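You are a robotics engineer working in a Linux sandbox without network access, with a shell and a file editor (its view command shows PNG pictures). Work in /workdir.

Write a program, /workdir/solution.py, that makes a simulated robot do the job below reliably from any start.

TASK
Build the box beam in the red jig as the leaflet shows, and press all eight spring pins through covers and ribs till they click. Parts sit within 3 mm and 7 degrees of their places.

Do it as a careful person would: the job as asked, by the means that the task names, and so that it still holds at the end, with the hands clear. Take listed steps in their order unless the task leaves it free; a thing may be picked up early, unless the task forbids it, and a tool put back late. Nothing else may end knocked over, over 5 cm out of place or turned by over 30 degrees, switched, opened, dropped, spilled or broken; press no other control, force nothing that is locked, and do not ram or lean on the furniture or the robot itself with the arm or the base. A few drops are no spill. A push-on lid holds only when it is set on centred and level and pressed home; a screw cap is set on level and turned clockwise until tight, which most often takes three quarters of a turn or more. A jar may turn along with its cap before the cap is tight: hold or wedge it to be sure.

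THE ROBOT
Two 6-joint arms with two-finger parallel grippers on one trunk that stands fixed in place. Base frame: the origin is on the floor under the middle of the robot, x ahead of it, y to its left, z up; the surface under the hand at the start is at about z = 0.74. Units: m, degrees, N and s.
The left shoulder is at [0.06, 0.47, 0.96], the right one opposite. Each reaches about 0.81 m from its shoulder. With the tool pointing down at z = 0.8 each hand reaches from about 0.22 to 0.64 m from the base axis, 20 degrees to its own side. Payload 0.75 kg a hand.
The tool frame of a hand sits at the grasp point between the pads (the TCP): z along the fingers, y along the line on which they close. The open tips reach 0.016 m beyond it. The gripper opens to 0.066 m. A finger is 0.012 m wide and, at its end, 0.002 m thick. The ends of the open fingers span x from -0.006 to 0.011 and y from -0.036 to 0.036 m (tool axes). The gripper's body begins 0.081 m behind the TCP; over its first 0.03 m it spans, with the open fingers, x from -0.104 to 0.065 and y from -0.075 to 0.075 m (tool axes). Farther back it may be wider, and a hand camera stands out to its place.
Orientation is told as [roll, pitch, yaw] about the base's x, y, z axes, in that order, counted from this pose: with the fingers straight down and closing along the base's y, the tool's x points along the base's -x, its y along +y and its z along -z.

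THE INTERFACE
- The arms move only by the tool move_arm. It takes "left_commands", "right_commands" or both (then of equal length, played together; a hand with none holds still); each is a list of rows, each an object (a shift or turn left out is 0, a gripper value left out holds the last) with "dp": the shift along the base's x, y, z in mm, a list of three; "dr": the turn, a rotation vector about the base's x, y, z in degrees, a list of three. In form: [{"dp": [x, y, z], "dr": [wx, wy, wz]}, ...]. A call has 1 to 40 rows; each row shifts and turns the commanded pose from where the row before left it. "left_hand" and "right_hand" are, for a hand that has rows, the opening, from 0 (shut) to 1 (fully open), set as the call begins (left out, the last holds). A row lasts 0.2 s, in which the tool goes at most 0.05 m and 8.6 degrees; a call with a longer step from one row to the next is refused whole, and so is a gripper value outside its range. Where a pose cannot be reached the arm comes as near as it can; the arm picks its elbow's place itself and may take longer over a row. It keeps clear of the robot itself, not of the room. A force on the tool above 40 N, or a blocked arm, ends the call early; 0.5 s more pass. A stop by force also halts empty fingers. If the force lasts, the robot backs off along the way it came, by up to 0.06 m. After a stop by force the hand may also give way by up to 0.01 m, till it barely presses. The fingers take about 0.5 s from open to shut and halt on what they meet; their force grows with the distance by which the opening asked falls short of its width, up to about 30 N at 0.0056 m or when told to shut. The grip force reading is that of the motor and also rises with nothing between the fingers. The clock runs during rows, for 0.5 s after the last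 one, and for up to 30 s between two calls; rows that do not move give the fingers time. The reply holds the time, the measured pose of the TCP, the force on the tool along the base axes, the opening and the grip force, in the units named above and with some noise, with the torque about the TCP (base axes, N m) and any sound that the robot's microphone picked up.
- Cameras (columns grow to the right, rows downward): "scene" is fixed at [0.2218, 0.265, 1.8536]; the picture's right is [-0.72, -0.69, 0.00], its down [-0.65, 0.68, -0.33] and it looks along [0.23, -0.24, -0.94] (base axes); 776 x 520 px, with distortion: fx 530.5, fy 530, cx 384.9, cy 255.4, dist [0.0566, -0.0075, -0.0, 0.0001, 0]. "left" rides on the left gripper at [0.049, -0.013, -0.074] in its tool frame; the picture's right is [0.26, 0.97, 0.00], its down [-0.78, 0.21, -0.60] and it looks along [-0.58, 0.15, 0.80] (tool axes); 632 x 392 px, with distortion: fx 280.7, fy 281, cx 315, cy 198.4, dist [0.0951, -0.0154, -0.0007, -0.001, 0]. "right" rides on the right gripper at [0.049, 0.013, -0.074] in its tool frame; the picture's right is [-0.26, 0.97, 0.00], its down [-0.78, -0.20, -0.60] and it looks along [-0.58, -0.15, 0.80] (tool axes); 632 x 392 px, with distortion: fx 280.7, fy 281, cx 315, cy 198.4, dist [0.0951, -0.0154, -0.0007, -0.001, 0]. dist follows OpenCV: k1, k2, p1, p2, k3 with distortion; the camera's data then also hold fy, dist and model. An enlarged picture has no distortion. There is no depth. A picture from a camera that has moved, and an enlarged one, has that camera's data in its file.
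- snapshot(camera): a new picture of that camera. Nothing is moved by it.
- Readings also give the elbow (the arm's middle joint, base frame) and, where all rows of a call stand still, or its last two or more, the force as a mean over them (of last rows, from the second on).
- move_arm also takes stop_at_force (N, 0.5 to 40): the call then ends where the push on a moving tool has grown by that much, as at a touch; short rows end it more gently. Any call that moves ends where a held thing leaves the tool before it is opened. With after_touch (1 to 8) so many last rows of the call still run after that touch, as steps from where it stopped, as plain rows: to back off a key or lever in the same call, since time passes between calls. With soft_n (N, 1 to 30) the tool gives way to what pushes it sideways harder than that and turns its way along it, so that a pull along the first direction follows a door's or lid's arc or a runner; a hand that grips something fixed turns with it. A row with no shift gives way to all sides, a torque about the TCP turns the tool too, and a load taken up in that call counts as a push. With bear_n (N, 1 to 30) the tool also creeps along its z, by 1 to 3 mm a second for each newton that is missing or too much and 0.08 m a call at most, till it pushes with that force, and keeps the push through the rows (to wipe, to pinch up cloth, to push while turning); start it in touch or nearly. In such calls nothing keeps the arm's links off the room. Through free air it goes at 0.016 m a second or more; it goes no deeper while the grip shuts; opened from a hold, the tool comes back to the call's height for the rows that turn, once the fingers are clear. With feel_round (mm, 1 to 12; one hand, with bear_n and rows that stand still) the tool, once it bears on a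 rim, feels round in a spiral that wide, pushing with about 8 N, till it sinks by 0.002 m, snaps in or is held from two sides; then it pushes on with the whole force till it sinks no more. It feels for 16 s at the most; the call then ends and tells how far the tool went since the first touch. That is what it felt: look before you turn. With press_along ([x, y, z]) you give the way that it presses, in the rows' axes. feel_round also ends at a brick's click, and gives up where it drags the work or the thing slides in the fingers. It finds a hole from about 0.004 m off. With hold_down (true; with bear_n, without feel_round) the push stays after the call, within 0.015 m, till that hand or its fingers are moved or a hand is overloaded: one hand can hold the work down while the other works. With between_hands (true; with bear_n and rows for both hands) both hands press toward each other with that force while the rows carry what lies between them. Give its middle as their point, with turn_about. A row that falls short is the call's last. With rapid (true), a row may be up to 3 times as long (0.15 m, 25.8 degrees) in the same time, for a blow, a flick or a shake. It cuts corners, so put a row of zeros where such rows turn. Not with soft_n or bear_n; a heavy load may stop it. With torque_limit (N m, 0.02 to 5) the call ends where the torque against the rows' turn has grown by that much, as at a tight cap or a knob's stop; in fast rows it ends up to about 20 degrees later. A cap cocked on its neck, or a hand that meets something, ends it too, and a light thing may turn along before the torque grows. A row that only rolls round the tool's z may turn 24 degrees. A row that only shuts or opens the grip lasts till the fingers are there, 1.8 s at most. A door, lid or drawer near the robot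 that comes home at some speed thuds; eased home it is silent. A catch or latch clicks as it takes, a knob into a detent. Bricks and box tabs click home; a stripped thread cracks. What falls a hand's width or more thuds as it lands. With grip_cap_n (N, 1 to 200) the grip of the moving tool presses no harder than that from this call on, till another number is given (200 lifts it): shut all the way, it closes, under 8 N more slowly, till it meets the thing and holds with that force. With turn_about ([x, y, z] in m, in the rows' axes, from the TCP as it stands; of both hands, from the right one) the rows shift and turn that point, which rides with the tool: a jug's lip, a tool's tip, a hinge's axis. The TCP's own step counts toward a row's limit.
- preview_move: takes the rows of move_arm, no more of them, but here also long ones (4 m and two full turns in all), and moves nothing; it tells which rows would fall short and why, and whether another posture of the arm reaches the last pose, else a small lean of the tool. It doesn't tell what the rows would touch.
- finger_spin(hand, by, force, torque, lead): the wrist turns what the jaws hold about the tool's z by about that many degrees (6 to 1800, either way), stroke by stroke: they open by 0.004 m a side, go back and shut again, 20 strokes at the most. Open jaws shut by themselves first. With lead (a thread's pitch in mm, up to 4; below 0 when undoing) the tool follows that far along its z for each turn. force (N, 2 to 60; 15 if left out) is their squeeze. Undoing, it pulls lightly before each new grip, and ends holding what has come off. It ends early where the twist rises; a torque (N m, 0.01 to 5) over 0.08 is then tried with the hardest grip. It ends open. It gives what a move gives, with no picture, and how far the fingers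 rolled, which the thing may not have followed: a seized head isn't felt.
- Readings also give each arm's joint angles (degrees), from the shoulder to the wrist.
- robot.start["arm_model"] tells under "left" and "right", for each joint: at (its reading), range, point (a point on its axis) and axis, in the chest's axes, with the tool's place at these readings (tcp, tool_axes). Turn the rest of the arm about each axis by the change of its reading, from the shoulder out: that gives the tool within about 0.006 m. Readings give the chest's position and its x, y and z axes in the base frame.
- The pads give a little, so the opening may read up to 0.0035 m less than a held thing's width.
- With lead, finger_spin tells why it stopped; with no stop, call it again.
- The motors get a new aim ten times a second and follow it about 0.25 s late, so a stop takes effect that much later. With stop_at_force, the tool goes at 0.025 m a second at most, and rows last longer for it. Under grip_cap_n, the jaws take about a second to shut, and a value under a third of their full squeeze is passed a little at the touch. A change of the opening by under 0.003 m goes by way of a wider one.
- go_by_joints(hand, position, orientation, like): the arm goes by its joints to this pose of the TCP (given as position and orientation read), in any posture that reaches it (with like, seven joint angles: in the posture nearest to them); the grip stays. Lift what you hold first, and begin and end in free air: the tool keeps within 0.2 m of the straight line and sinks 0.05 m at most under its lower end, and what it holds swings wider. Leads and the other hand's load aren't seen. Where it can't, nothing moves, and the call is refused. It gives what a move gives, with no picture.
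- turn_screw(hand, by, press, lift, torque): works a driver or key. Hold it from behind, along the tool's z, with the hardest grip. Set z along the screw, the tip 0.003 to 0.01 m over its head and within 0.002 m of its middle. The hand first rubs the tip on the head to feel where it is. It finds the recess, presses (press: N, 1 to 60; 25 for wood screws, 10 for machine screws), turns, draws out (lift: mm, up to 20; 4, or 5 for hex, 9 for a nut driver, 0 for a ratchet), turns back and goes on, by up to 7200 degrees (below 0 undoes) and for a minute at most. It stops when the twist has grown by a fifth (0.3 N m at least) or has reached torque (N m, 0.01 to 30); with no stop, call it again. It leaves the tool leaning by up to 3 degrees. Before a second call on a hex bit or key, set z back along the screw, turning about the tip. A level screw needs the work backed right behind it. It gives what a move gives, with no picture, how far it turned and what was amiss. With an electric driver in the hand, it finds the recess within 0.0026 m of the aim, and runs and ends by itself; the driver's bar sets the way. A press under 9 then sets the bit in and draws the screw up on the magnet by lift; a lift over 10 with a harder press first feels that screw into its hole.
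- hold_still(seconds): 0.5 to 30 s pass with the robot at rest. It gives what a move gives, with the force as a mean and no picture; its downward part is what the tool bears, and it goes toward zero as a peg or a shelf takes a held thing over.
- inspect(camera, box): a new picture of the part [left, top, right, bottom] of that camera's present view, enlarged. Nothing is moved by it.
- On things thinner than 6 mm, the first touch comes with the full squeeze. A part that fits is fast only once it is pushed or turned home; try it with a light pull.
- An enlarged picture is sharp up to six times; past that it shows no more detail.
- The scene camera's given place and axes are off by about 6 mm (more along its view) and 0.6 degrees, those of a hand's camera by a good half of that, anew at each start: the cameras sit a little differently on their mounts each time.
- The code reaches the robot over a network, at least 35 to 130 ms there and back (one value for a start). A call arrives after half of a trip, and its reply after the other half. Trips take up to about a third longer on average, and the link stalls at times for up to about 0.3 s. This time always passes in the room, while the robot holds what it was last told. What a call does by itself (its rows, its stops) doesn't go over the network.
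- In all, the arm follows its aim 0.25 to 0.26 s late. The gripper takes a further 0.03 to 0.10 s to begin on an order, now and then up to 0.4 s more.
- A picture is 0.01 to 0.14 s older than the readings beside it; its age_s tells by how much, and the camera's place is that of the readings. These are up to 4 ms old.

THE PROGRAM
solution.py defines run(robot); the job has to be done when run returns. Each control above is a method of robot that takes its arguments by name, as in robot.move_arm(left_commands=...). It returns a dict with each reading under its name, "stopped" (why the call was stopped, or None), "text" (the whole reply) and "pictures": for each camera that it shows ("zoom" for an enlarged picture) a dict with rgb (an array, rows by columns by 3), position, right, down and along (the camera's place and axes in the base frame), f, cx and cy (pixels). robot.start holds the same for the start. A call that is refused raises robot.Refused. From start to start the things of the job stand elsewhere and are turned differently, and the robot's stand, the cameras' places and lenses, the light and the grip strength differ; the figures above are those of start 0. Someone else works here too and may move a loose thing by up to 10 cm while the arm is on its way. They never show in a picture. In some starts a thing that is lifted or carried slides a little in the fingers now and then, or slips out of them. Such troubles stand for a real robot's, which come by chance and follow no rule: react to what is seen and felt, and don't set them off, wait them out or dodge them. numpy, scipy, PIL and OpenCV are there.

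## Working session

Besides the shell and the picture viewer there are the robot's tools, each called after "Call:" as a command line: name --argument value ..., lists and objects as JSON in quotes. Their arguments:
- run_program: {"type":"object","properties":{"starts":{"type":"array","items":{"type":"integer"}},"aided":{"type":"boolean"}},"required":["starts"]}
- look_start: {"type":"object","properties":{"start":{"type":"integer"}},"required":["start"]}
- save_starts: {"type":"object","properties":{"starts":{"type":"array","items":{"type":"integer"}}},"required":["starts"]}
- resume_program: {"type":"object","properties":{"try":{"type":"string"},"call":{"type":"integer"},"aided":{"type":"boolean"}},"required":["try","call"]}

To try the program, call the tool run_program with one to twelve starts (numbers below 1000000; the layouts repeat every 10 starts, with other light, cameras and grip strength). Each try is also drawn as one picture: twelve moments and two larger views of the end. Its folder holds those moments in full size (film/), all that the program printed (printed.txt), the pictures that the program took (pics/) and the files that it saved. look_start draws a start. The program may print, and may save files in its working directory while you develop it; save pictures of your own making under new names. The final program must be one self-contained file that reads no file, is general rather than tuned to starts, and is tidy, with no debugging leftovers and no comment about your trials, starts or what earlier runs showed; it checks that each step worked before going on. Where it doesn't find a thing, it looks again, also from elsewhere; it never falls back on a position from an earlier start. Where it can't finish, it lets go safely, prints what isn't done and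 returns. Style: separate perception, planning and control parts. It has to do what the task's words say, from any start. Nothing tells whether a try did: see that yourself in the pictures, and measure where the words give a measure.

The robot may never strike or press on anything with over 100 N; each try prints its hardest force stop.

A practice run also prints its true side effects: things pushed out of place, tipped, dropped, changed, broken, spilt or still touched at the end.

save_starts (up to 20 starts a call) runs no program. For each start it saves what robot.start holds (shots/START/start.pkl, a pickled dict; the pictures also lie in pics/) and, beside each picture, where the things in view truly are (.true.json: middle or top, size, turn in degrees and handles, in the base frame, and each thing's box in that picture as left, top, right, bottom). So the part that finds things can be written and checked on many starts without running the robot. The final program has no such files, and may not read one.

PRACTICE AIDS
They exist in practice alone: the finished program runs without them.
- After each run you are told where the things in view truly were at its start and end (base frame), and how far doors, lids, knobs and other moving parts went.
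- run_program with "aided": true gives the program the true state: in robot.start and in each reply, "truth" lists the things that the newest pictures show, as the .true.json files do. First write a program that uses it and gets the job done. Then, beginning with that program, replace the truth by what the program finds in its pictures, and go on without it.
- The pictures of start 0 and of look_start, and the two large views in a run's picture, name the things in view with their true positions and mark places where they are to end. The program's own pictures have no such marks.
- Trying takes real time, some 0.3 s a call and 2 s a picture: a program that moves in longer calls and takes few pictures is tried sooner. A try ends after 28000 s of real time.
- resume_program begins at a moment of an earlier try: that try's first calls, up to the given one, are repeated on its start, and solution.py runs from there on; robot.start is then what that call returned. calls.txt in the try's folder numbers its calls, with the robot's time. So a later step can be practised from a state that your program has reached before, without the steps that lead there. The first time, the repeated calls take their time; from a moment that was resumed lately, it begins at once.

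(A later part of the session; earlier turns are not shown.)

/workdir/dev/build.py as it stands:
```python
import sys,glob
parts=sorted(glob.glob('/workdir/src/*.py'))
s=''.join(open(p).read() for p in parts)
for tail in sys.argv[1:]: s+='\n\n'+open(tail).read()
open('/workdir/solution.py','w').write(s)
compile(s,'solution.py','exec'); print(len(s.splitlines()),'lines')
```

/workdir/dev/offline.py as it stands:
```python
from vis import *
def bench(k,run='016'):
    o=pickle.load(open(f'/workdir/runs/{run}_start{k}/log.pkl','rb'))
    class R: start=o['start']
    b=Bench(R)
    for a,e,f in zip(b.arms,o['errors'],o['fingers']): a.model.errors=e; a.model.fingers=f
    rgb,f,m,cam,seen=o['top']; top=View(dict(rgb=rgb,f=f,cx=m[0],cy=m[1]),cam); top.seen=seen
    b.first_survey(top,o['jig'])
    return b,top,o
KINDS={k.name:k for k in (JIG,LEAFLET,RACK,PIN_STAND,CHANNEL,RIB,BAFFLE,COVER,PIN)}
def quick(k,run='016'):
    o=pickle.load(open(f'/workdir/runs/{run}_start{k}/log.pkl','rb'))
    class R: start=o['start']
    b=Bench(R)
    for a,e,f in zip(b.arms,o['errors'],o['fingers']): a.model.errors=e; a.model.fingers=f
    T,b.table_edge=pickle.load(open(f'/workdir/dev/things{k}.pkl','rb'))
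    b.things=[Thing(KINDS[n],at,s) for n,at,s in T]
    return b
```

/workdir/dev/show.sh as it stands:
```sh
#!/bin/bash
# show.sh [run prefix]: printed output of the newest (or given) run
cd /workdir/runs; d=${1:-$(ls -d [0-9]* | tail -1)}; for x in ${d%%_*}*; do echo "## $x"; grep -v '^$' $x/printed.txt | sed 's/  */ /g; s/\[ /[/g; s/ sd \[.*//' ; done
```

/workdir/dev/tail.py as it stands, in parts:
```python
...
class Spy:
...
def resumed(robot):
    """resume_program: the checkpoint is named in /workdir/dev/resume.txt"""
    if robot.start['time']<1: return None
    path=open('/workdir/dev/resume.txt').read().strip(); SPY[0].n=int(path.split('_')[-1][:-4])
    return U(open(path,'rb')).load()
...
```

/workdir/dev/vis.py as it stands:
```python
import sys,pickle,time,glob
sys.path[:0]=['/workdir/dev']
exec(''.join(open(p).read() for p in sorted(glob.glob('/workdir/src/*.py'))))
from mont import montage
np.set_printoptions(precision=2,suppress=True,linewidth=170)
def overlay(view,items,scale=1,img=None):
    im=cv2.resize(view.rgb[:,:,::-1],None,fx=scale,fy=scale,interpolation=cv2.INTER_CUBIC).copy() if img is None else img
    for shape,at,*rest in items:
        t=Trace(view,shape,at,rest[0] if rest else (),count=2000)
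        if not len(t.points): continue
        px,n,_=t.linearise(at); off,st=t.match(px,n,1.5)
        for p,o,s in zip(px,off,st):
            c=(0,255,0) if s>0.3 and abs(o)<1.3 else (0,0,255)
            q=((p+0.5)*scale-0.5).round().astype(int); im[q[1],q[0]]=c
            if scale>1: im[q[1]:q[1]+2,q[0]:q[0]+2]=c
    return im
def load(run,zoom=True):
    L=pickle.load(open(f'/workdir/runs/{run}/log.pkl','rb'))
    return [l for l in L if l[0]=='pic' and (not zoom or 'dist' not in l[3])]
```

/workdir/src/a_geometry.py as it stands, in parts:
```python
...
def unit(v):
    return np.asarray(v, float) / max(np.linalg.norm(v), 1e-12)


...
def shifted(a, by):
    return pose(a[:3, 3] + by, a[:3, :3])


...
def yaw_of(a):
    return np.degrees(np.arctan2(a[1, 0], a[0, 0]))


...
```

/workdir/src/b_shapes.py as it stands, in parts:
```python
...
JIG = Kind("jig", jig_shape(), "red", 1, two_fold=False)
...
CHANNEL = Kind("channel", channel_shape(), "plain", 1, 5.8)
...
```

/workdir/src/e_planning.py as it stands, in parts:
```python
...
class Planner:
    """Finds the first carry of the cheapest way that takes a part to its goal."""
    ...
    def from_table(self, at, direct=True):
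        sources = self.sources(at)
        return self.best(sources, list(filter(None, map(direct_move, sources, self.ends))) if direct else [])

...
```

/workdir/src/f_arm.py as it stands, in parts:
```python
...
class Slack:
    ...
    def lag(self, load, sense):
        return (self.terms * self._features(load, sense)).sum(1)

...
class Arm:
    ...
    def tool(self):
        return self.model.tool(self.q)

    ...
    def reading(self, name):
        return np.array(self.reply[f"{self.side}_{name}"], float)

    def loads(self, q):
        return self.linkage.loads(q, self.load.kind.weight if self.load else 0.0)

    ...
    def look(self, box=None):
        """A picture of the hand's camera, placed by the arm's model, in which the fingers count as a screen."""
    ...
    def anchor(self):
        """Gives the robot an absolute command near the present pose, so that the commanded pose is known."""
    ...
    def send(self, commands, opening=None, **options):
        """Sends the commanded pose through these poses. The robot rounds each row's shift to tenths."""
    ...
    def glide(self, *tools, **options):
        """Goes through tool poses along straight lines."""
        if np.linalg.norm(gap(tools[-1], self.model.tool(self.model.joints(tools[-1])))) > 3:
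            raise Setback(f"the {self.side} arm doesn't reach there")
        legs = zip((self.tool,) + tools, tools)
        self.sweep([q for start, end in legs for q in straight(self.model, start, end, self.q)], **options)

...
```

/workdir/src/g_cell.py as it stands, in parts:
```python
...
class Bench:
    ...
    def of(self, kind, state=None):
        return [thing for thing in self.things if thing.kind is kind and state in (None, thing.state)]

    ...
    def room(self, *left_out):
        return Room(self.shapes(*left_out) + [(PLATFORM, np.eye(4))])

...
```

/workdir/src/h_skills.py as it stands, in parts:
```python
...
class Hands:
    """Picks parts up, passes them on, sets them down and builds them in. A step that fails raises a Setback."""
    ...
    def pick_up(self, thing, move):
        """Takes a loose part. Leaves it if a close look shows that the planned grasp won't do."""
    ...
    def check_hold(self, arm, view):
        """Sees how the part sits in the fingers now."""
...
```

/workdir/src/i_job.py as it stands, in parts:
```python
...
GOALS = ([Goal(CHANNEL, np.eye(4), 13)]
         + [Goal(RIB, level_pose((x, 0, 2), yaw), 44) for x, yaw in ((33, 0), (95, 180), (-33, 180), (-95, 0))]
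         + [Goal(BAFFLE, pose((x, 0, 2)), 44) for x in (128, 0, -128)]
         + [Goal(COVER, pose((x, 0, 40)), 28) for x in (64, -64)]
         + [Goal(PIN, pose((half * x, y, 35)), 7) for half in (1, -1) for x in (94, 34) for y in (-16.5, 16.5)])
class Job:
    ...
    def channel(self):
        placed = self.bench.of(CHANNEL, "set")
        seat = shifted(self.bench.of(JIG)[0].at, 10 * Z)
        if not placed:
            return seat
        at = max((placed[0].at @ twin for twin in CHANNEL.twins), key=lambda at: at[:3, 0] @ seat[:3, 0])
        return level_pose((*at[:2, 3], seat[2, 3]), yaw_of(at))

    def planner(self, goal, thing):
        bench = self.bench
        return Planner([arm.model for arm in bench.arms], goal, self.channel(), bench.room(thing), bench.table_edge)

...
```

```bash
cd /workdir && echo /workdir/runs/024_start1/ck_49.pkl > dev/resume.txt && cat > /tmp/t3.py <<'EOF'
TOP=[38.]
_paced=paced
def paced(path): return _paced(path,TOP[0],min(9,TOP[0]/2))
def run(robot):
    SPY[0]=spy=Spy(robot)
    try:
        job,k0=resumed(robot); b=job.bench; h=job.hands; QUIET[0]=False
        th=b.of(CHANNEL)[0]; m=job.planner(GOALS[0],th).from_table(th.at)
        _c=Hands.close_on
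        def c(s,*a): _c(s,*a); TOP[0]=6.
        Hands.close_on=c
        h.pick_up(th,m); a=b.arms[m.side=='right']; t0=a.tool
        print('bend',a.q[2]-a.linkage.crook,'F',a.reading('ft_force'))
        for top in (6,10,15,22,30):
            for name,t in (('up',shifted(t0,70*Z)),('in',shifted(t0,[-30,-40,110])),('down',t0)):
                TOP[0]=top
                try: a.glide(t); print(top,name,'ok','bend %.0f'%(a.q[2]-a.linkage.crook),a.reading('ft_force'),(a.aim-a.q).round(2))
                except Setback as x: print(top,name,'STOP',a.reading('ft_force')); a.anchor()
            h.check_hold(a,a.look())
    except Exception: traceback.print_exc(file=sys.stdout)
    finally: print('\n'*3000)
EOF
python3 dev/build.py dev/tail.py /tmp/t3.py
```

```text
2045 lines
```

Call:
resume_program --try "024_start1" --call 49

```text
start 1: the program ran to its end; ended at 156 s after 8 calls; force stops 1, the hardest at 40 N; side effects: beam channel is still touched; picture: runs/026_start1/film.png
truly, at the start (base frame, m): notched channel middle [0.409, 0.086, 0.763], turned 93.0 degrees; flanged rib middle [0.609, 0.102, 0.759], turned -9.0 degrees; flanged rib middle [0.663, 0.263, 0.759], turned -86.0 degrees; flanged rib middle [0.638, 0.185, 0.759], turned -18.0 degrees; flanged rib middle [0.389, 0.315, 0.759], turned -66.0 degrees; baffle plate middle [0.545, 0.33, 0.779], turned -90.0 degrees; baffle plate middle [0.545, 0.29, 0.779], turned -90.0 degrees; baffle plate middle [0.545, 0.25, 0.779], turned -90.0 degrees; hat cover middle [0.674, -0.314, 0.748], turned 42.0 degrees; hat cover middle [0.626, -0.079, 0.748], turned 102.0 degrees; spring pin middle [0.398, -0.255, 0.746], turned -31.0 degrees; spring pin middle [0.325, -0.301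, 0.746], turned 120.0 degrees; spring pin middle [0.523, -0.183, 0.746], turned -101.0 degrees; spring pin middle [0.277, -0.172, 0.746], turned 118.0 degrees; spring pin middle [0.321, -0.018, 0.746], turned 91.0 degrees; spring pin middle [0.436, -0.108, 0.746], turned 10.0 degrees
truly, at the end (base frame, m): notched channel middle [0.405, 0.082, 0.763], turned 93.0 degrees; flanged rib middle [0.609, 0.102, 0.759], turned -9.0 degrees; flanged rib middle [0.663, 0.263, 0.759], turned -86.0 degrees; flanged rib middle [0.638, 0.185, 0.759], turned -18.0 degrees; flanged rib middle [0.389, 0.315, 0.759], turned -66.0 degrees; baffle plate middle [0.545, 0.33, 0.779], turned -90.0 degrees; baffle plate middle [0.545, 0.29, 0.779], turned -90.0 degrees; baffle plate middle [0.545, 0.25, 0.779], turned -90.0 degrees; hat cover middle [0.674, -0.314, 0.748], turned 42.0 degrees; hat cover middle [0.626, -0.079, 0.748], turned 102.0 degrees; spring pin middle [0.398, -0.255, 0.746], turned -31.0 degrees; spring pin middle [0.523, -0.183, 0.746], turned -101.0 degrees; spring pin middle [0.277, -0.172, 0.746], turned 118.0 degrees; spring pin middle [0.321, -0.018, 0.746], turned 91.0 degrees; spring pin middle [0.436, -0.108, 0.746], turned 10.0 degrees; spring pin middle [0.322, -0.109, 0.746], turned -178.0 degrees
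```

```bash
cd /workdir && dev/show.sh | grep -v glide | cut -c1-200
```

```text
## 026_start1
PICK channel [411. 82. 763.] by right t37H o66.0 w54 sk0 cost 0.2 final True
 [52] recognise CHANNEL sup 0.71/0.56 n 549 d [0.62 1.57 0.16 0.06 0.31 -0.2 ]
 [54] step h4.0 off [-0.56 -0.19 2.12] rot [0.5 -0.6 -0.1] F [2.3 2. 3.9]
 [55] step h0.0 off [-1.53 -1.09 -2.76] rot [0.2 -0.3 -0. ] F [-10.6 -10.9 3.2]
 [56] grip 0 -> 53.6 force 32.9
 [57] move_arm: stopped in row 11 (right hand): the force on the tool passed its limit at 40 N (the readings are from after the stop); the commanded pose is now the measured one
Traceback (most recent call last):
 File "solution.py", line 2036, in run
 h.pick_up(th,m); a=b.arms[m.side=='right']; t0=a.tool
 ~~~~~~~~~^^^^^^
 File "solution.py", line 2007, in g
 print(say(s,*a,**k)); return f(s,*a,**k)
 ~^^^^^^^^^^
 File "solution.py", line 1759, in pick_up
 File "solution.py", line 2000, in g
 r=f(s,*a,**k)
 File "solution.py", line 1520, in sweep
 self.send([self.linkage.tool(aim) for aim in paced(np.clip(aims, *self.linkage.limits.T))], **options)
 ~~~~~~~~~^^^^^^^^^^^^^^^^^^^^^^^^^^^^^^^^^^^^^^^^^^^^^^^^^^^^^^^^^^^^^^^^^^^^^^^^^^^^^^^^^^^^^^^^^^^^^
 File "solution.py", line 1451, in send
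 raise Setback(f"the {self.side} arm's move ended early: {trouble}")
<run_path>.Setback: the right arm's move ended early: stopped in row 11 (right hand): the force on the tool passed its limit at 40 N (the readings are from after the stop); the commanded pose is now t
```

```bash
cd /workdir && cat > /tmp/t3.py <<'EOF'
def run(robot):
    SPY[0]=spy=Spy(robot)
    try:
        job,k0=resumed(robot); b=job.bench; h=job.hands; QUIET[0]=False
        th=b.of(CHANNEL)[0]; m=job.planner(GOALS[0],th).from_table(th.at)
        _c=Hands.close_on
        class Done(Exception): pass
        def c(s,*a): _c(s,*a); raise Done()
        Hands.close_on=c
        try: h.pick_up(th,m)
        except Done: pass
        a=b.arms[m.side=='right']; t0=a.tool
        def step(d,n=1):
            for _ in range(n):
                try: a.send([a.linkage.tool(a.aim+np.array([0,d[0],d[1],0,d[2],0]))])
                except Setback as x: print('STOP',a.reading('ft_force')); a.anchor()
                F=a.reading('ft_force')
                print(d,'bend %.1f'%(a.q[2]-a.linkage.crook),'z %.1f'%(a.tool[2,3]-t0[2,3]),'lag',(a.aim-a.q).round(2),'F',F,np.linalg.norm(F).round(),a.reading('moment'))
        step((0,0,0)); step((-0.8,0,0),8); step((0,-0.5,0),3); step((-1.5,0,0),3); step((0,0.5,0),6); step((-1.5,0,0),2); step((0,0,-0.6),3); step((0,0,0.6),4); step((0.8,0,0),5)
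    except Exception: traceback.print_exc(file=sys.stdout)
    finally: print('\n'*3000)
EOF
python3 dev/build.py dev/tail.py /tmp/t3.py
```

```text
2045 lines
```

Call:
resume_program --try "024_start1" --call 49

```text
start 1: the program ran to its end; ended at 182 s after 44 calls; force stops 2, the hardest at 40 N; side effects: beam channel is still touched; picture: runs/027_start1/film.png
truly, at the start (base frame, m): notched channel middle [0.409, 0.086, 0.763], turned 93.0 degrees; flanged rib middle [0.609, 0.102, 0.759], turned -9.0 degrees; flanged rib middle [0.663, 0.263, 0.759], turned -86.0 degrees; flanged rib middle [0.638, 0.185, 0.759], turned -18.0 degrees; flanged rib middle [0.389, 0.315, 0.759], turned -66.0 degrees; baffle plate middle [0.545, 0.33, 0.779], turned -90.0 degrees; baffle plate middle [0.545, 0.29, 0.779], turned -90.0 degrees; baffle plate middle [0.545, 0.25, 0.779], turned -90.0 degrees; hat cover middle [0.674, -0.314, 0.748], turned 42.0 degrees; hat cover middle [0.626, -0.079, 0.748], turned 102.0 degrees; spring pin middle [0.398, -0.255, 0.746], turned -31.0 degrees; spring pin middle [0.325, -0.301, 0.746], turned 120.0 degrees; spring pin middle [0.523, -0.183, 0.746], turned -101.0 degrees; spring pin middle [0.277, -0.172, 0.746], turned 118.0 degrees; spring pin middle [0.321, -0.018, 0.746], turned 91.0 degrees; spring pin middle [0.436, -0.108, 0.746], turned 10.0 degrees
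truly, at the end (base frame, m): notched channel middle [0.402, 0.078, 0.763], turned 95.0 degrees; flanged rib middle [0.609, 0.102, 0.759], turned -9.0 degrees; flanged rib middle [0.663, 0.263, 0.759], turned -86.0 degrees; flanged rib middle [0.638, 0.185, 0.759], turned -18.0 degrees; flanged rib middle [0.389, 0.315, 0.759], turned -66.0 degrees; baffle plate middle [0.545, 0.33, 0.779], turned -90.0 degrees; baffle plate middle [0.545, 0.29, 0.779], turned -90.0 degrees; baffle plate middle [0.545, 0.25, 0.779], turned -90.0 degrees; hat cover middle [0.674, -0.314, 0.748], turned 42.0 degrees; hat cover middle [0.626, -0.079, 0.748], turned 102.0 degrees; spring pin middle [0.398, -0.255, 0.746], turned -31.0 degrees; spring pin middle [0.523, -0.183, 0.746], turned -101.0 degrees; spring pin middle [0.277, -0.172, 0.746], turned 118.0 degrees; spring pin middle [0.321, -0.018, 0.746], turned 91.0 degrees; spring pin middle [0.322, -0.109, 0.746], turned -178.0 degrees; spring pin middle [0.447, -0.2, 0.746], turned -102.0 degrees
```

```bash
cd /workdir && dev/show.sh | grep -v glide | cut -c1-200
```

```text
## 027_start1
PICK channel [411. 82. 763.] by right t37H o66.0 w54 sk0 cost 0.2 final True
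 [52] recognise CHANNEL sup 0.70/0.55 n 542 d [0.53 1.62 0.15 0.08 0.34 -0.2 ]
 [54] step h4.0 off [-0.51 0.14 3.4 ] rot [0.5 -0.3 -0. ] F [2. 1.7 4.2]
 [55] step h0.0 off [-1.68 -1.08 -1.99] rot [0.2 -0. 0. ] F [-10.8 -10.9 3.3]
 [56] grip 0 -> 53.6 force 32.9
(0, 0, 0) bend 48.4 z 0.0 lag [-0.08 -0.45 -0.8 -0.03 -0.03 0.12] F [-1.7 -2.5 4.3] 5.0 [-0.28 0.14 0.11]
(-0.8, 0, 0) bend 48.4 z 0.1 lag [-0.08 -1.25 -0.8 -0.06 -0.03 0.15] F [0.6 0.4 -1.4] 2.0 [-0.1 -0.23 -0.15]
(-0.8, 0, 0) bend 48.3 z 0.2 lag [-0.14 -2.04 -0.68 0.41 -0.11 -0.3 ] F [-4.4 -2.8 -4.8] 7.0 [0.27 -0.02 -0.18]
(-0.8, 0, 0) bend 48.3 z 0.3 lag [-0.13 -2.81 -0.68 0.53 -0.21 -0.34] F [3.9 4.3 -10.9] 12.0 [0.13 -0.07 -0.2 ]
(-0.8, 0, 0) bend 48.2 z 0.7 lag [-0.07 -3.61 -0.61 0.42 -0.4 0.08] F [7.4 7.9 -12.9] 17.0 [-0.13 0.03 0.12]
(-0.8, 0, 0) bend 48.2 z 1.4 lag [-0.09 -4.35 -0.63 0.32 -0.37 0.13] F [16. 17.3 -18.8] 30.0 [-0.05 0.12 0.08]
(-0.8, 0, 0) bend 48.1 z 1.1 lag [-0.06 -5.14 -0.6 0.88 -0.24 -0.52] F [12.9 13.9 -22.3] 29.0 [0.11 -0.1 -0.14]
(-0.8, 0, 0) bend 48.1 z 1.8 lag [-0.06 -5.86 -0.62 0.73 -0.58 -0.28] F [18.2 21.2 -26.1] 38.0 [0. 0.07 0.04]
 [65] move_arm: stopped in row 1 (right hand): the force on the tool passed its limit at 40 N (the readings are from after the stop); the commanded pose is now the measured one
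STOP [-4.7 -4.6 -0.3]
(-0.8, 0, 0) bend 48.2 z 1.3 lag [-0.15 -1.42 -1.37 0.28 0.3 0.14] F [-5.9 -5.5 -3.9] 9.0 [0.08 -0.18 -0.1 ]
(0, -0.5, 0) bend 47.3 z 5.3 lag [-0.15 -1.42 -1.05 0.66 -0.32 -0.19] F [-6.9 -7.4 -2.7] 10.0 [-0.09 0.06 0.1 ]
(0, -0.5, 0) bend 47.0 z 7.8 lag [-0.13 -1.41 -1.2 0.6 -0.24 -0.14] F [-9.5 -10.4 -1.9] 14.0 [0.01 -0.02 -0.03]
(0, -0.5, 0) bend 46.5 z 10.1 lag [-0.13 -1.47 -1.22 0.59 -0.29 -0.22] F [-8.7 -9.9 -3.4] 14.0 [0.05 -0.09 -0.12]
(-1.5, 0, 0) bend 46.6 z 11.0 lag [-0.13 -2.92 -1.25 0.43 0.04 -0.06] F [5. 4.8 -10.1] 12.0 [-0.21 0.15 0.2 ]
(-1.5, 0, 0) bend 46.5 z 11.4 lag [-0.11 -4.41 -1.18 0.47 -0.02 -0.01] F [9.6 10.6 -19.2] 24.0 [0.08 -0.12 -0.15]
 [72] move_arm: stopped in row 1 (right hand): the force on the tool passed its limit at 40 N (the readings are from after the stop); the commanded pose is now the measured one
STOP [2.2 1.6 -4.1]
(-1.5, 0, 0) bend 46.7 z 10.1 lag [-0.19 -1.61 -1.01 0.79 -0.08 -0.44] F [-6.1 -6.5 -3.3] 10.0 [-0.04 -0.24 -0.07]
(0, 0.5, 0) bend 47.1 z 8.7 lag [-0.16 -1.59 -0.92 0.18 0.22 0.37] F [5. 6.3 -5.3] 10.0 [-0.21 0.15 0.2 ]
(0, 0.5, 0) bend 47.4 z 6.5 lag [-0.12 -1.62 -0.75 0. 0.16 0.47] F [4.5 5.3 -5.5] 9.0 [-0.14 -0.04 0.03]
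(0, 0.5, 0) bend 47.8 z 4.1 lag [-0.07 -1.62 -0.59 0.1 -0. 0.29] F [2.8 4. -5.5] 7.0 [0.07 0. -0.08]
(0, 0.5, 0) bend 48.4 z 0.1 lag [-0.03 -1.65 -0.75 -0.1 0.24 0.54] F [8.5 8.9 -5. ] 13.0 [0.05 0.24 0.2 ]
(0, 0.5, 0) bend 48.4 z 0.1 lag [-0.06 -1.62 -0.26 0.07 0.26 0.31] F [7.4 6.6 -3. ] 10.0 [0.23 0.27 0.24]
(0, 0.5, 0) bend 48.5 z 0.1 lag [-0.01 -1.53 0.09 -0.01 -0.04 0.49] F [-0.5 2.4 -0.8] 3.0 [0.3 -0.42 -0.32]
(-1.5, 0, 0) bend 48.7 z 0.5 lag [-0.02 -2.82 -0.13 0.3 -0.22 0.18] F [5.3 7.1 -9.1] 13.0 [0.3 -0.22 -0.15]
(-1.5, 0, 0) bend 49.0 z 0.6 lag [-0.04 -4.18 -0.37 0.36 -0.12 0.08] F [17.4 19.3 -18.5] 32.0 [0.04 -0.1 -0.03]
(0, 0, -0.6) bend 49.0 z 0.9 lag [-0.01 -4.17 -0.36 0.36 -0.47 0.18] F [14.9 16.6 -16.9] 28.0 [-0.12 0.21 0.13]
(0, 0, -0.6) bend 49.1 z 1.2 lag [-0.03 -4.14 -0.46 0.36 -0.26 0.04] F [16.3 17.8 -18.3] 30.0 [-0.03 0.2 0.09]
(0, 0, -0.6) bend 49.0 z 2.0 lag [-0.01 -4.12 -0.42 0.38 -0.59 0.16] F [14. 14.9 -16.5] 26.0 [-0.12 0.22 0.16]
(0, 0, 0.6) bend 49.2 z 1.6 lag [-0.01 -4.08 -0.57 0.36 0.11 0.16] F [19.8 21.9 -17.6] 34.0 [-0.14 0.14 0.17]
(0, 0, 0.6) bend 49.2 z 1.0 lag [-0.01 -4.04 -0.63 0.36 -0.12 -0.09] F [9.2 11.9 -16.6] 22.0 [0.06 -0.07 -0.16]
(0, 0, 0.6) bend 49.3 z 1.0 lag [-0.01 -3.98 -0.71 0.34 0.13 0.01] F [15.3 18.3 -19.4] 31.0 [-0.01 -0.15 -0.11]
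(0, 0, 0.6) bend 49.5 z 0.5 lag [-0.01 -3.9 -0.92 0.25 0.51 0.22] F [12.9 15.3 -19.1] 28.0 [0.16 -0.15 -0.17]
(0.8, 0, 0) bend 49.5 z 1.0 lag [-0.02 -2.99 -0.92 0.55 0.08 -0.06] F [12.2 14.5 -13.1] 23.0 [-0.14 0.14 0.16]
(0.8, 0, 0) bend 49.5 z 1.4 lag [-0.03 -2.16 -0.95 0.39 0.09 -0.03] F [4.5 4.8 -8.5] 11.0 [-0.01 0.19 0.02]
(0.8, 0, 0) bend 49.5 z 1.1 lag [-0.03 -1.36 -0.98 0.45 0.02 0.24] F [1.6 0.1 -3.9] 4.0 [-0.12 0.11 0.16]
(0.8, 0, 0) bend 49.5 z 0.5 lag [-0.03 -0.61 -0.98 0.49 0.02 0. ] F [-8.5 -8.9 2.6] 13.0 [-0.07 -0.12 -0.11]
(0.8, 0, 0) bend 49.5 z 0.4 lag [-0.04 0.11 -0.89 0.4 0.13 0.07] F [-6.4 -7.4 7. ] 12.0 [-0.27 -0.07 0.11]
```

```bash
cd /workdir && dev/show.sh 023 | cut -c1-200 | head -70
```

```text
## 023_start0
PICK channel [422. 64. 762.] by left t37L o66.0 w54 sk0 cost 0.1 final True
 [50] recognise CHANNEL sup 0.44/0.26 n 325 d [-7.28 -6.24 -0.32 -0.27 0.25 -0.27]
the channel is not where it was
 [51] glide off [-0.2 0.7 -0.1 -0. -0. -0.3]
SURVEY baf[599 351 779] baf[599 391 779] baf[598 431 780] cha[416 107 763] rib[446 263 759] rib[340 298 759] rib[504 558 759] rib[493 151 759] cov[473 -161 748] cov[358 -182 748] pin[639 -222 746] pin
PICK channel [416. 107. 763.] by left t37L o66.0 w54 sk0 cost 0.1 final True
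 [64] recognise CHANNEL sup 0.61/0.45 n 340 d [-0.67 0.23 -0.5 -0.28 0.28 -0.21]
 [65] glide off [-0.2 0.1 -0.6 -0.1 0.2 0.1]
 [66] step h4.0 off [-0.19 0.09 4.31] rot [-0.1 0.1 -0. ] F [-5.5 4. 4.9]
 [67] step h0.0 off [-0.25 0.15 0.27] rot [-0. 0.1 0.1] F [-4.9 4.1 4.7]
 [68] grip 0 -> 53.8 force 30.2
 [69] glide off [0. 0.1 -1.3 0.1 0.1 -0.1]
 [70] check_hold CHANNEL sup 0.65/0.61 n 549 d [0.2 -0.45 0.39 -0.14 -0.25 0.2 ]
BUILD IN channel [0. 0. 0.] by left t37L bend 48
 [72] check_hold CHANNEL sup 0.60/0.59 n 538 d [-0.45 1.05 -2.21 -0.05 0.9 -0.12]
 [72] seen_place beam sup 0.00/0.00 n 0 d [0. 0. 0. 0. 0. 0.]
 [73] glide off [-3.7 0.4 -5.1 0.3 0.8 -0.4]
 [74] step h20.0 off [-0.54 -1.28 20.81] rot [0. 0.5 -0.5] F [-16.1 7.4 -2. ]
 [75] step h16.0 off [-0.12 -0.99 17.5 ] rot [0.1 0.6 -0.3] F [-3.1 0.8 -1. ]
 [76] move_arm: stops so far: 1, the hardest at 40 N / stopped in row 4 (left hand): the force on the tool passed its limit at 40 N (the readings are from after the stop); the commanded pose is now th
the left arm's move ended early: stopped in row 4 (left hand): the force on the tool passed its limit at 40 N (the readings are from after the stop); the commanded pose is now the measured one
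 [77] move_arm: stops so far: 1, the hardest at 40 N
 [78] go_by_joints: stops so far: 1, the hardest at 40 N
 [79] check_hold CHANNEL sup 0.57/0.55 n 540 d [0.11 -0.63 -0.07 -1.11 -0.2 0.04]
BUILD IN channel [0. 0. 0.] by left t36L bend 48
 [80] move_arm: stops so far: 2, the hardest at 40 N / stopped in row 4 (left hand): the force on the tool passed its limit at 40 N (the readings are from after the stop); the commanded pose is now th
the left arm's move ended early: stopped in row 4 (left hand): the force on the tool passed its limit at 40 N (the readings are from after the stop); the commanded pose is now the measured one
 [81] move_arm: stops so far: 2, the hardest at 40 N
 [82] go_by_joints: stops so far: 2, the hardest at 40 N
 [83] check_hold CHANNEL sup 0.59/0.56 n 538 d [-0. -0.22 0.13 -0.28 0.15 0.05]
BUILD IN channel [0. 0. 0.] by left t35L bend 48
 [84] move_arm: stops so far: 3, the hardest at 40 N / stopped in row 4 (left hand): the force on the tool passed its limit at 40 N (the readings are from after the stop); the commanded pose is now th
the left arm's move ended early: stopped in row 4 (left hand): the force on the tool passed its limit at 40 N (the readings are from after the stop); the commanded pose is now the measured one
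 [85] move_arm: stops so far: 3, the hardest at 40 N
 [86] go_by_joints: stops so far: 3, the hardest at 40 N
 [87] check_hold CHANNEL sup 0.60/0.56 n 539 d [-0.03 0.02 -0.03 -0.12 -0.03 0.01]
BUILD IN channel [0. 0. 0.] by left t35L bend 48
 [88] move_arm: stops so far: 4, the hardest at 40 N / stopped in row 5 (left hand): the force on the tool passed its limit at 40 N (the readings are from after the stop); the commanded pose is now th
the left arm's move ended early: stopped in row 5 (left hand): the force on the tool passed its limit at 40 N (the readings are from after the stop); the commanded pose is now the measured one
 [89] move_arm: stops so far: 4, the hardest at 40 N
 [90] go_by_joints: stops so far: 4, the hardest at 40 N
 [91] check_hold CHANNEL sup 0.59/0.54 n 538 d [-0.01 -0.04 0.01 -0.01 0.01 -0.01]
BUILD IN channel [0. 0. 0.] by left t35L bend 48
 [92] move_arm: stops so far: 4, the hardest at 40 N
 [93] check_hold CHANNEL sup 0.62/0.59 n 537 d [0.01 0.11 -0.21 0.12 -0.11 0.04]
 [93] seen_place beam sup 0.00/0.00 n 0 d [0. 0. 0. 0. 0. 0.]
 [94] move_arm: stops so far: 4, the hardest at 40 N
 [94] glide off [1.2 0.1 1.2 -0. -0.4 0.2]
 [95] move_arm: stops so far: 4, the hardest at 40 N
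 [95] step h20.0 off [1.75 -0.12 20.37] rot [-0.1 -0.6 0.1] F [0.2 0.6 0. ]
 [96] move_arm: stops so far: 4, the hardest at 40 N
 [96] step h16.0 off [0.3 0.42 16.54] rot [-0.1 -0.5 0.3] F [2.3 -0.2 -0.2]
 [97] check_hold CHANNEL sup 0.61/0.59 n 538 d [-0.02 -0.05 0.07 -0.03 0.08 -0.02]
 [97] seen_place beam sup 0.00/0.00 n 0 d [0. 0. 0. 0. 0. 0.]
 [98] move_arm: stops so far: 4, the hardest at 40 N
 [98] step h8.0 off [0.03 0.16 8.37] rot [-0.1 -0. 0.2] F [-11.8 6.6 1.2]
 [99] move_arm: stops so far: 4, the hardest at 40 N
 [99] step h0.0 off [0.49 -1.08 0.96] rot [-0.1 -0.2 0.1] F [-5.8 2.9 0. ]
 [100] move_arm: stops so far: 4, the hardest at 40 N
 [100] grip 66.0 -> 65.9 force 0.1
 [101] move_arm: stops so far: 4, the hardest at 40 N
 [101] glide off [1.2 -0.2 1.2 -0.3 -0.2 0. ]
 [102] seen_place beam sup 0.79/0.71 n 163 d [-0.62 -0.15 -0.05 0.08 0.01 -0.04]
 [102] check_set CHANNEL sup 0.64/0.58 n 256 d [0.06 0.09 -0.02 0.03 -0.14 0.1 ]
=== checkpoint call 102 (goal 1) t=214 cpu=4
PICK rib [504. 558. 759.] by left t25L o38 w18 sk0 cost 0.0 final True
 [103] move_arm: stops so far: 4, the hardest at 40 N
 [104] recognise RIB sup 0.55/0.53 n 355 d [-0.88 -0. -0.34 0.03 0.26 0.54]
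 [104] recognise RIB sup 0.47/0.41 n 340 d [-2.31 -0.81 0.08 0.37 -0.23 0.58]
```

View /workdir/runs/024_start1/film.png

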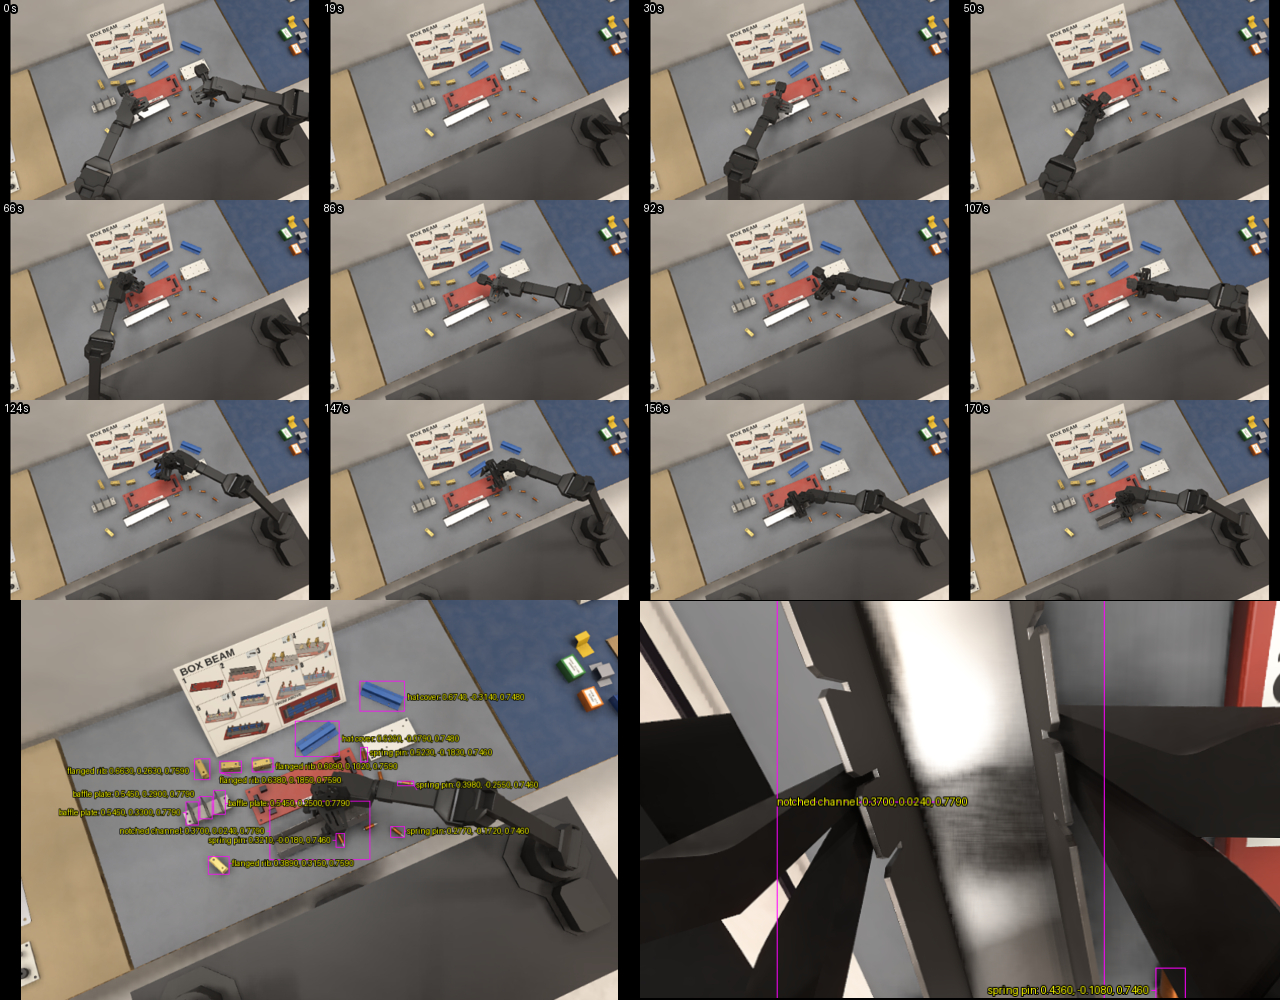

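```bash
cd /workdir && cat > /tmp/t3.py <<'EOF'
def run(robot):
    SPY[0]=spy=Spy(robot)
    try:
        job,k0=resumed(robot); b=job.bench; h=job.hands; QUIET[0]=False
        th=b.of(CHANNEL)[0]; pl=Planner([b.arms[0].model],GOALS[0],job.channel(),b.room(th),b.table_edge); m=pl.from_table(th.at)
        h.pick_up(th,m)
        a=b.arms[0]; a.glide(shifted(a.tool,70*Z)); t0=a.tool; QUIET[0]=True
        out=unit((t0[:3,3]-a.linkage.shoulder)*[1,1,0])
        for d in (0,25,50,75,100,125):
            try:
                a.glide(shifted(t0,d*out)); lagd=None
                a.send([a.linkage.tool(a.q+[0,1,0,0,0,0]+a.slack.lag(a.loads(a.q),np.zeros(6))*[1,0,1,1,1,1])]); lagd=(a.aim-a.q)[1]; Fd=a.reading('ft_force')
                q0=a.q
                print('reach %.0f bend %.0f load %s down lag %.2f F %s'%(np.linalg.norm((a.tool[:3,3]-a.linkage.shoulder)[:2]),a.q[2]-a.linkage.crook,a.loads(a.q)[1:3],lagd,Fd))
                for up in (3,4,5):
                    aim=a.aim.copy(); aim[1]=q0[1]-up; aim[2]=a.q[2]-1.1
                    a.send([a.linkage.tool(x) for x in np.linspace(a.aim,aim,4)[1:]])
                    print('    moved %.2f lag %s F %s'%(a.q[1]-q0[1],(a.aim-a.q)[1:3],a.reading('ft_force')))
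            except Setback as x: print('STOP'); a.anchor()
    except Exception: traceback.print_exc(file=sys.stdout)
    finally: print('\n'*3000)
EOF
python3 dev/build.py dev/tail.py /tmp/t3.py; cat > /tmp/q2.py <<'EOF'
import sys; sys.path.insert(0,'/workdir/dev')
from offline import *
for k in range(10):
    b=quick(k); c=b.of(CHANNEL)[0].at; j=b.of(JIG)[0].at
    print(k,'channel',c[:2,3].round(),round(yaw_of(c)),'jig',j[:2,3].round(),round(yaw_of(j)),'reach',[(round(np.linalg.norm((c[:3,3]-a.linkage.shoulder)[:2])),round(np.linalg.norm((j[:3,3]-a.linkage.shoulder)[:2]))) for a in b.arms], b.arms[0].linkage.shoulder)
EOF
python3 /tmp/q2.py
```

```text
2045 lines
0 channel [421.  64.] 90 jig [558. 110.] 90 reach [(544, 614), (645, 765)] [ 60.  469.9 960.2]
1 channel [410.  82.] 93 jig [507.   7.] 90 reach [(523, 644), (654, 654)] [ 59.7 470.  960.1]
2 channel [361.  60.] 88 jig [505. -35.] 90 reach [(509, 673), (609, 622)] [ 60.1 469.8 959.9]
3 channel [370. 102.] 95 jig [504.  12.] 90 reach [(481, 638), (651, 655)] [ 60.1 469.8 960. ]
4 channel [367. -35.] 90 jig [510. -46.] 90 reach [(592, 685), (532, 618)] [ 59.9 470.2 960.1]
5 channel [383.  -3.] 93 jig [510.  57.] 89 reach [(573, 611), (568, 693)] [ 59.8 470.  960. ]
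6 channel [418.  97.] 88 jig [552. 109.] 89 reach [(517, 610), (670, 759)] [ 60.1 470.1 960.1]
7 channel [377. -30.] 83 jig [560. -89.] 90 reach [(592, 750), (543, 628)] [ 60.1 470.  959.9]
8 channel [387.  -0.] 68 jig [556.  10.] 90 reach [(573, 676), (572, 690)] [ 60.1 470.  960. ]
9 channel [429.   3.] 88 jig [555.   8.] 89 reach [(595, 677), (600, 688)] [ 59.9 470.2 960. ]
```

Call:
resume_program --try "024_start1" --call 49

```text
start 1: the program ran to its end; ended at 197 s after 41 calls; force stops 1, the hardest at 40 N; side effects: beam channel is still touched; picture: runs/028_start1/film.png
truly, at the start (base frame, m): notched channel middle [0.409, 0.086, 0.763], turned 93.0 degrees; flanged rib middle [0.609, 0.102, 0.759], turned -9.0 degrees; flanged rib middle [0.663, 0.263, 0.759], turned -86.0 degrees; flanged rib middle [0.638, 0.185, 0.759], turned -18.0 degrees; flanged rib middle [0.389, 0.315, 0.759], turned -66.0 degrees; baffle plate middle [0.545, 0.33, 0.779], turned -90.0 degrees; baffle plate middle [0.545, 0.29, 0.779], turned -90.0 degrees; baffle plate middle [0.545, 0.25, 0.779], turned -90.0 degrees; hat cover middle [0.674, -0.314, 0.748], turned 42.0 degrees; hat cover middle [0.626, -0.079, 0.748], turned 102.0 degrees; spring pin middle [0.398, -0.255, 0.746], turned -31.0 degrees; spring pin middle [0.325, -0.301, 0.746], turned 120.0 degrees; spring pin middle [0.523, -0.183, 0.746], turned -101.0 degrees; spring pin middle [0.277, -0.172, 0.746], turned 118.0 degrees; spring pin middle [0.321, -0.018, 0.746], turned 91.0 degrees; spring pin middle [0.436, -0.108, 0.746], turned 10.0 degrees
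truly, at the end (base frame, m): notched channel middle [0.494, 0.0, 0.844], turned 93.0 degrees; flanged rib middle [0.609, 0.102, 0.759], turned -9.0 degrees; flanged rib middle [0.663, 0.263, 0.759], turned -86.0 degrees; flanged rib middle [0.638, 0.185, 0.759], turned -18.0 degrees; flanged rib middle [0.389, 0.315, 0.759], turned -66.0 degrees; baffle plate middle [0.545, 0.33, 0.779], turned -90.0 degrees; baffle plate middle [0.545, 0.29, 0.779], turned -90.0 degrees; baffle plate middle [0.545, 0.25, 0.779], turned -90.0 degrees; hat cover middle [0.674, -0.314, 0.748], turned 42.0 degrees; hat cover middle [0.626, -0.079, 0.748], turned 102.0 degrees; spring pin middle [0.398, -0.255, 0.746], turned -31.0 degrees; spring pin middle [0.325, -0.301, 0.746], turned 120.0 degrees; spring pin middle [0.523, -0.183, 0.746], turned -101.0 degrees; spring pin middle [0.277, -0.172, 0.746], turned 118.0 degrees; spring pin middle [0.321, -0.018, 0.746], turned 91.0 degrees; spring pin middle [0.436, -0.108, 0.746], turned 10.0 degrees
```

```bash
cd /workdir && dev/show.sh | grep -v 'stops so far: [0-9]*, the hardest at 40 N$' | cut -c1-200
```

```text
## 028_start1
PICK channel [411. 82. 763.] by left t37H o66.0 w54 sk0 cost 0.4 final True
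 [52] recognise CHANNEL sup 0.75/0.58 n 571 d [1.64 0.9 -0.74 -0.25 0.19 -0.16]
 [53] glide off [0.9 -0.2 0.4 -0.1 -0. 0.1]
 [54] step h4.0 off [0.98 -0.88 4.7 ] rot [-0.4 -0.7 0. ] F [2.5 -0.3 5.2]
 [55] step h0.0 off [-0.19 -0.27 -0.16] rot [-0.4 -0.7 -0.2] F [0.5 -1.2 3.3]
 [56] grip 0 -> 53.9 force 33.3
 [57] glide off [-0.2 1. -4.7 0.1 0.4 -0.1]
 [58] check_hold CHANNEL sup 0.71/0.63 n 335 d [-0.34 -1.05 0.57 0.01 0.58 0.06]
 [58] check_hold CHANNEL sup 0.72/0.64 n 334 d [-0.4 -1.14 0.61 -0.05 0.69 0.06]
 [59] glide off [0.2 -0.3 -0.4 0.1 0. -0.1]
reach 514 bend 89 load [9.82 4.93] down lag -0.51 F [-3.4 1.8 -1.5]
 moved -0.39 lag [-2.61 -1.07] F [4.9 -3.5 -11.1]
 moved -1.19 lag [-2.82 -0.99] F [1.6 -2.2 -13.5]
 moved -2.27 lag [-2.73 -1.06] F [3. -1.8 -13.1]
reach 538 bend 82 load [10.4 5.07] down lag -0.66 F [-3.6 3.8 -2.1]
 moved -0.23 lag [-2.77 -1.01] F [4.9 -3.3 -12.5]
 moved -1.21 lag [-2.8 -1.09] F [3.8 -3.7 -12.2]
 moved -2.26 lag [-2.73 -1.11] F [2.2 -2.6 -13.9]
reach 563 bend 75 load [10.97 5.25] down lag -0.62 F [-3.1 0.3 -1.3]
 moved -0.14 lag [-2.86 -1.05] F [9.7 -7.1 -11.6]
 moved -1.04 lag [-2.97 -0.95] F [3.1 -2.8 -13.2]
 moved -1.99 lag [-3. -0.95] F [4.3 -2. -11.9]
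reach 589 bend 66 load [11.55 5.42] down lag -0.84 F [-5.8 5.3 -1.8]
 moved 0.01 lag [-3. -1.] F [1.5 -2.5 -13.1]
 moved -0.94 lag [-3.06 -1.08] F [4.3 -4.6 -12.3]
 moved -1.99 lag [-3.01 -1.03] F [8.9 -8.2 -9.7]
reach 613 bend 57 load [12.13 5.59] down lag -0.89 F [-6.4 5.7 -1.7]
 moved 0.02 lag [-3.02 -0.89] F [10.2 -8.1 -10.8]
 moved -0.79 lag [-3.2 -1.04] F [10.6 -8.3 -11.9]
 moved -1.80 lag [-3.2 -1.06] F [8.6 -7.9 -12.7]
reach 639 bend 47 load [12.71 5.77] down lag -0.82 F [-2.2 1.3 -0.5]
 moved 0.00 lag [-2.99 -1.01] F [9.4 -6.4 -10.1]
 moved 0.01 lag [-4.01 -0.86] F [6.8 -6. -14.5]
 [89] move_arm: stopped in row 3 (left hand): the force on the tool passed its limit at 40 N (the readings are from after the stop); the commanded pose is now the measured one
STOP
```

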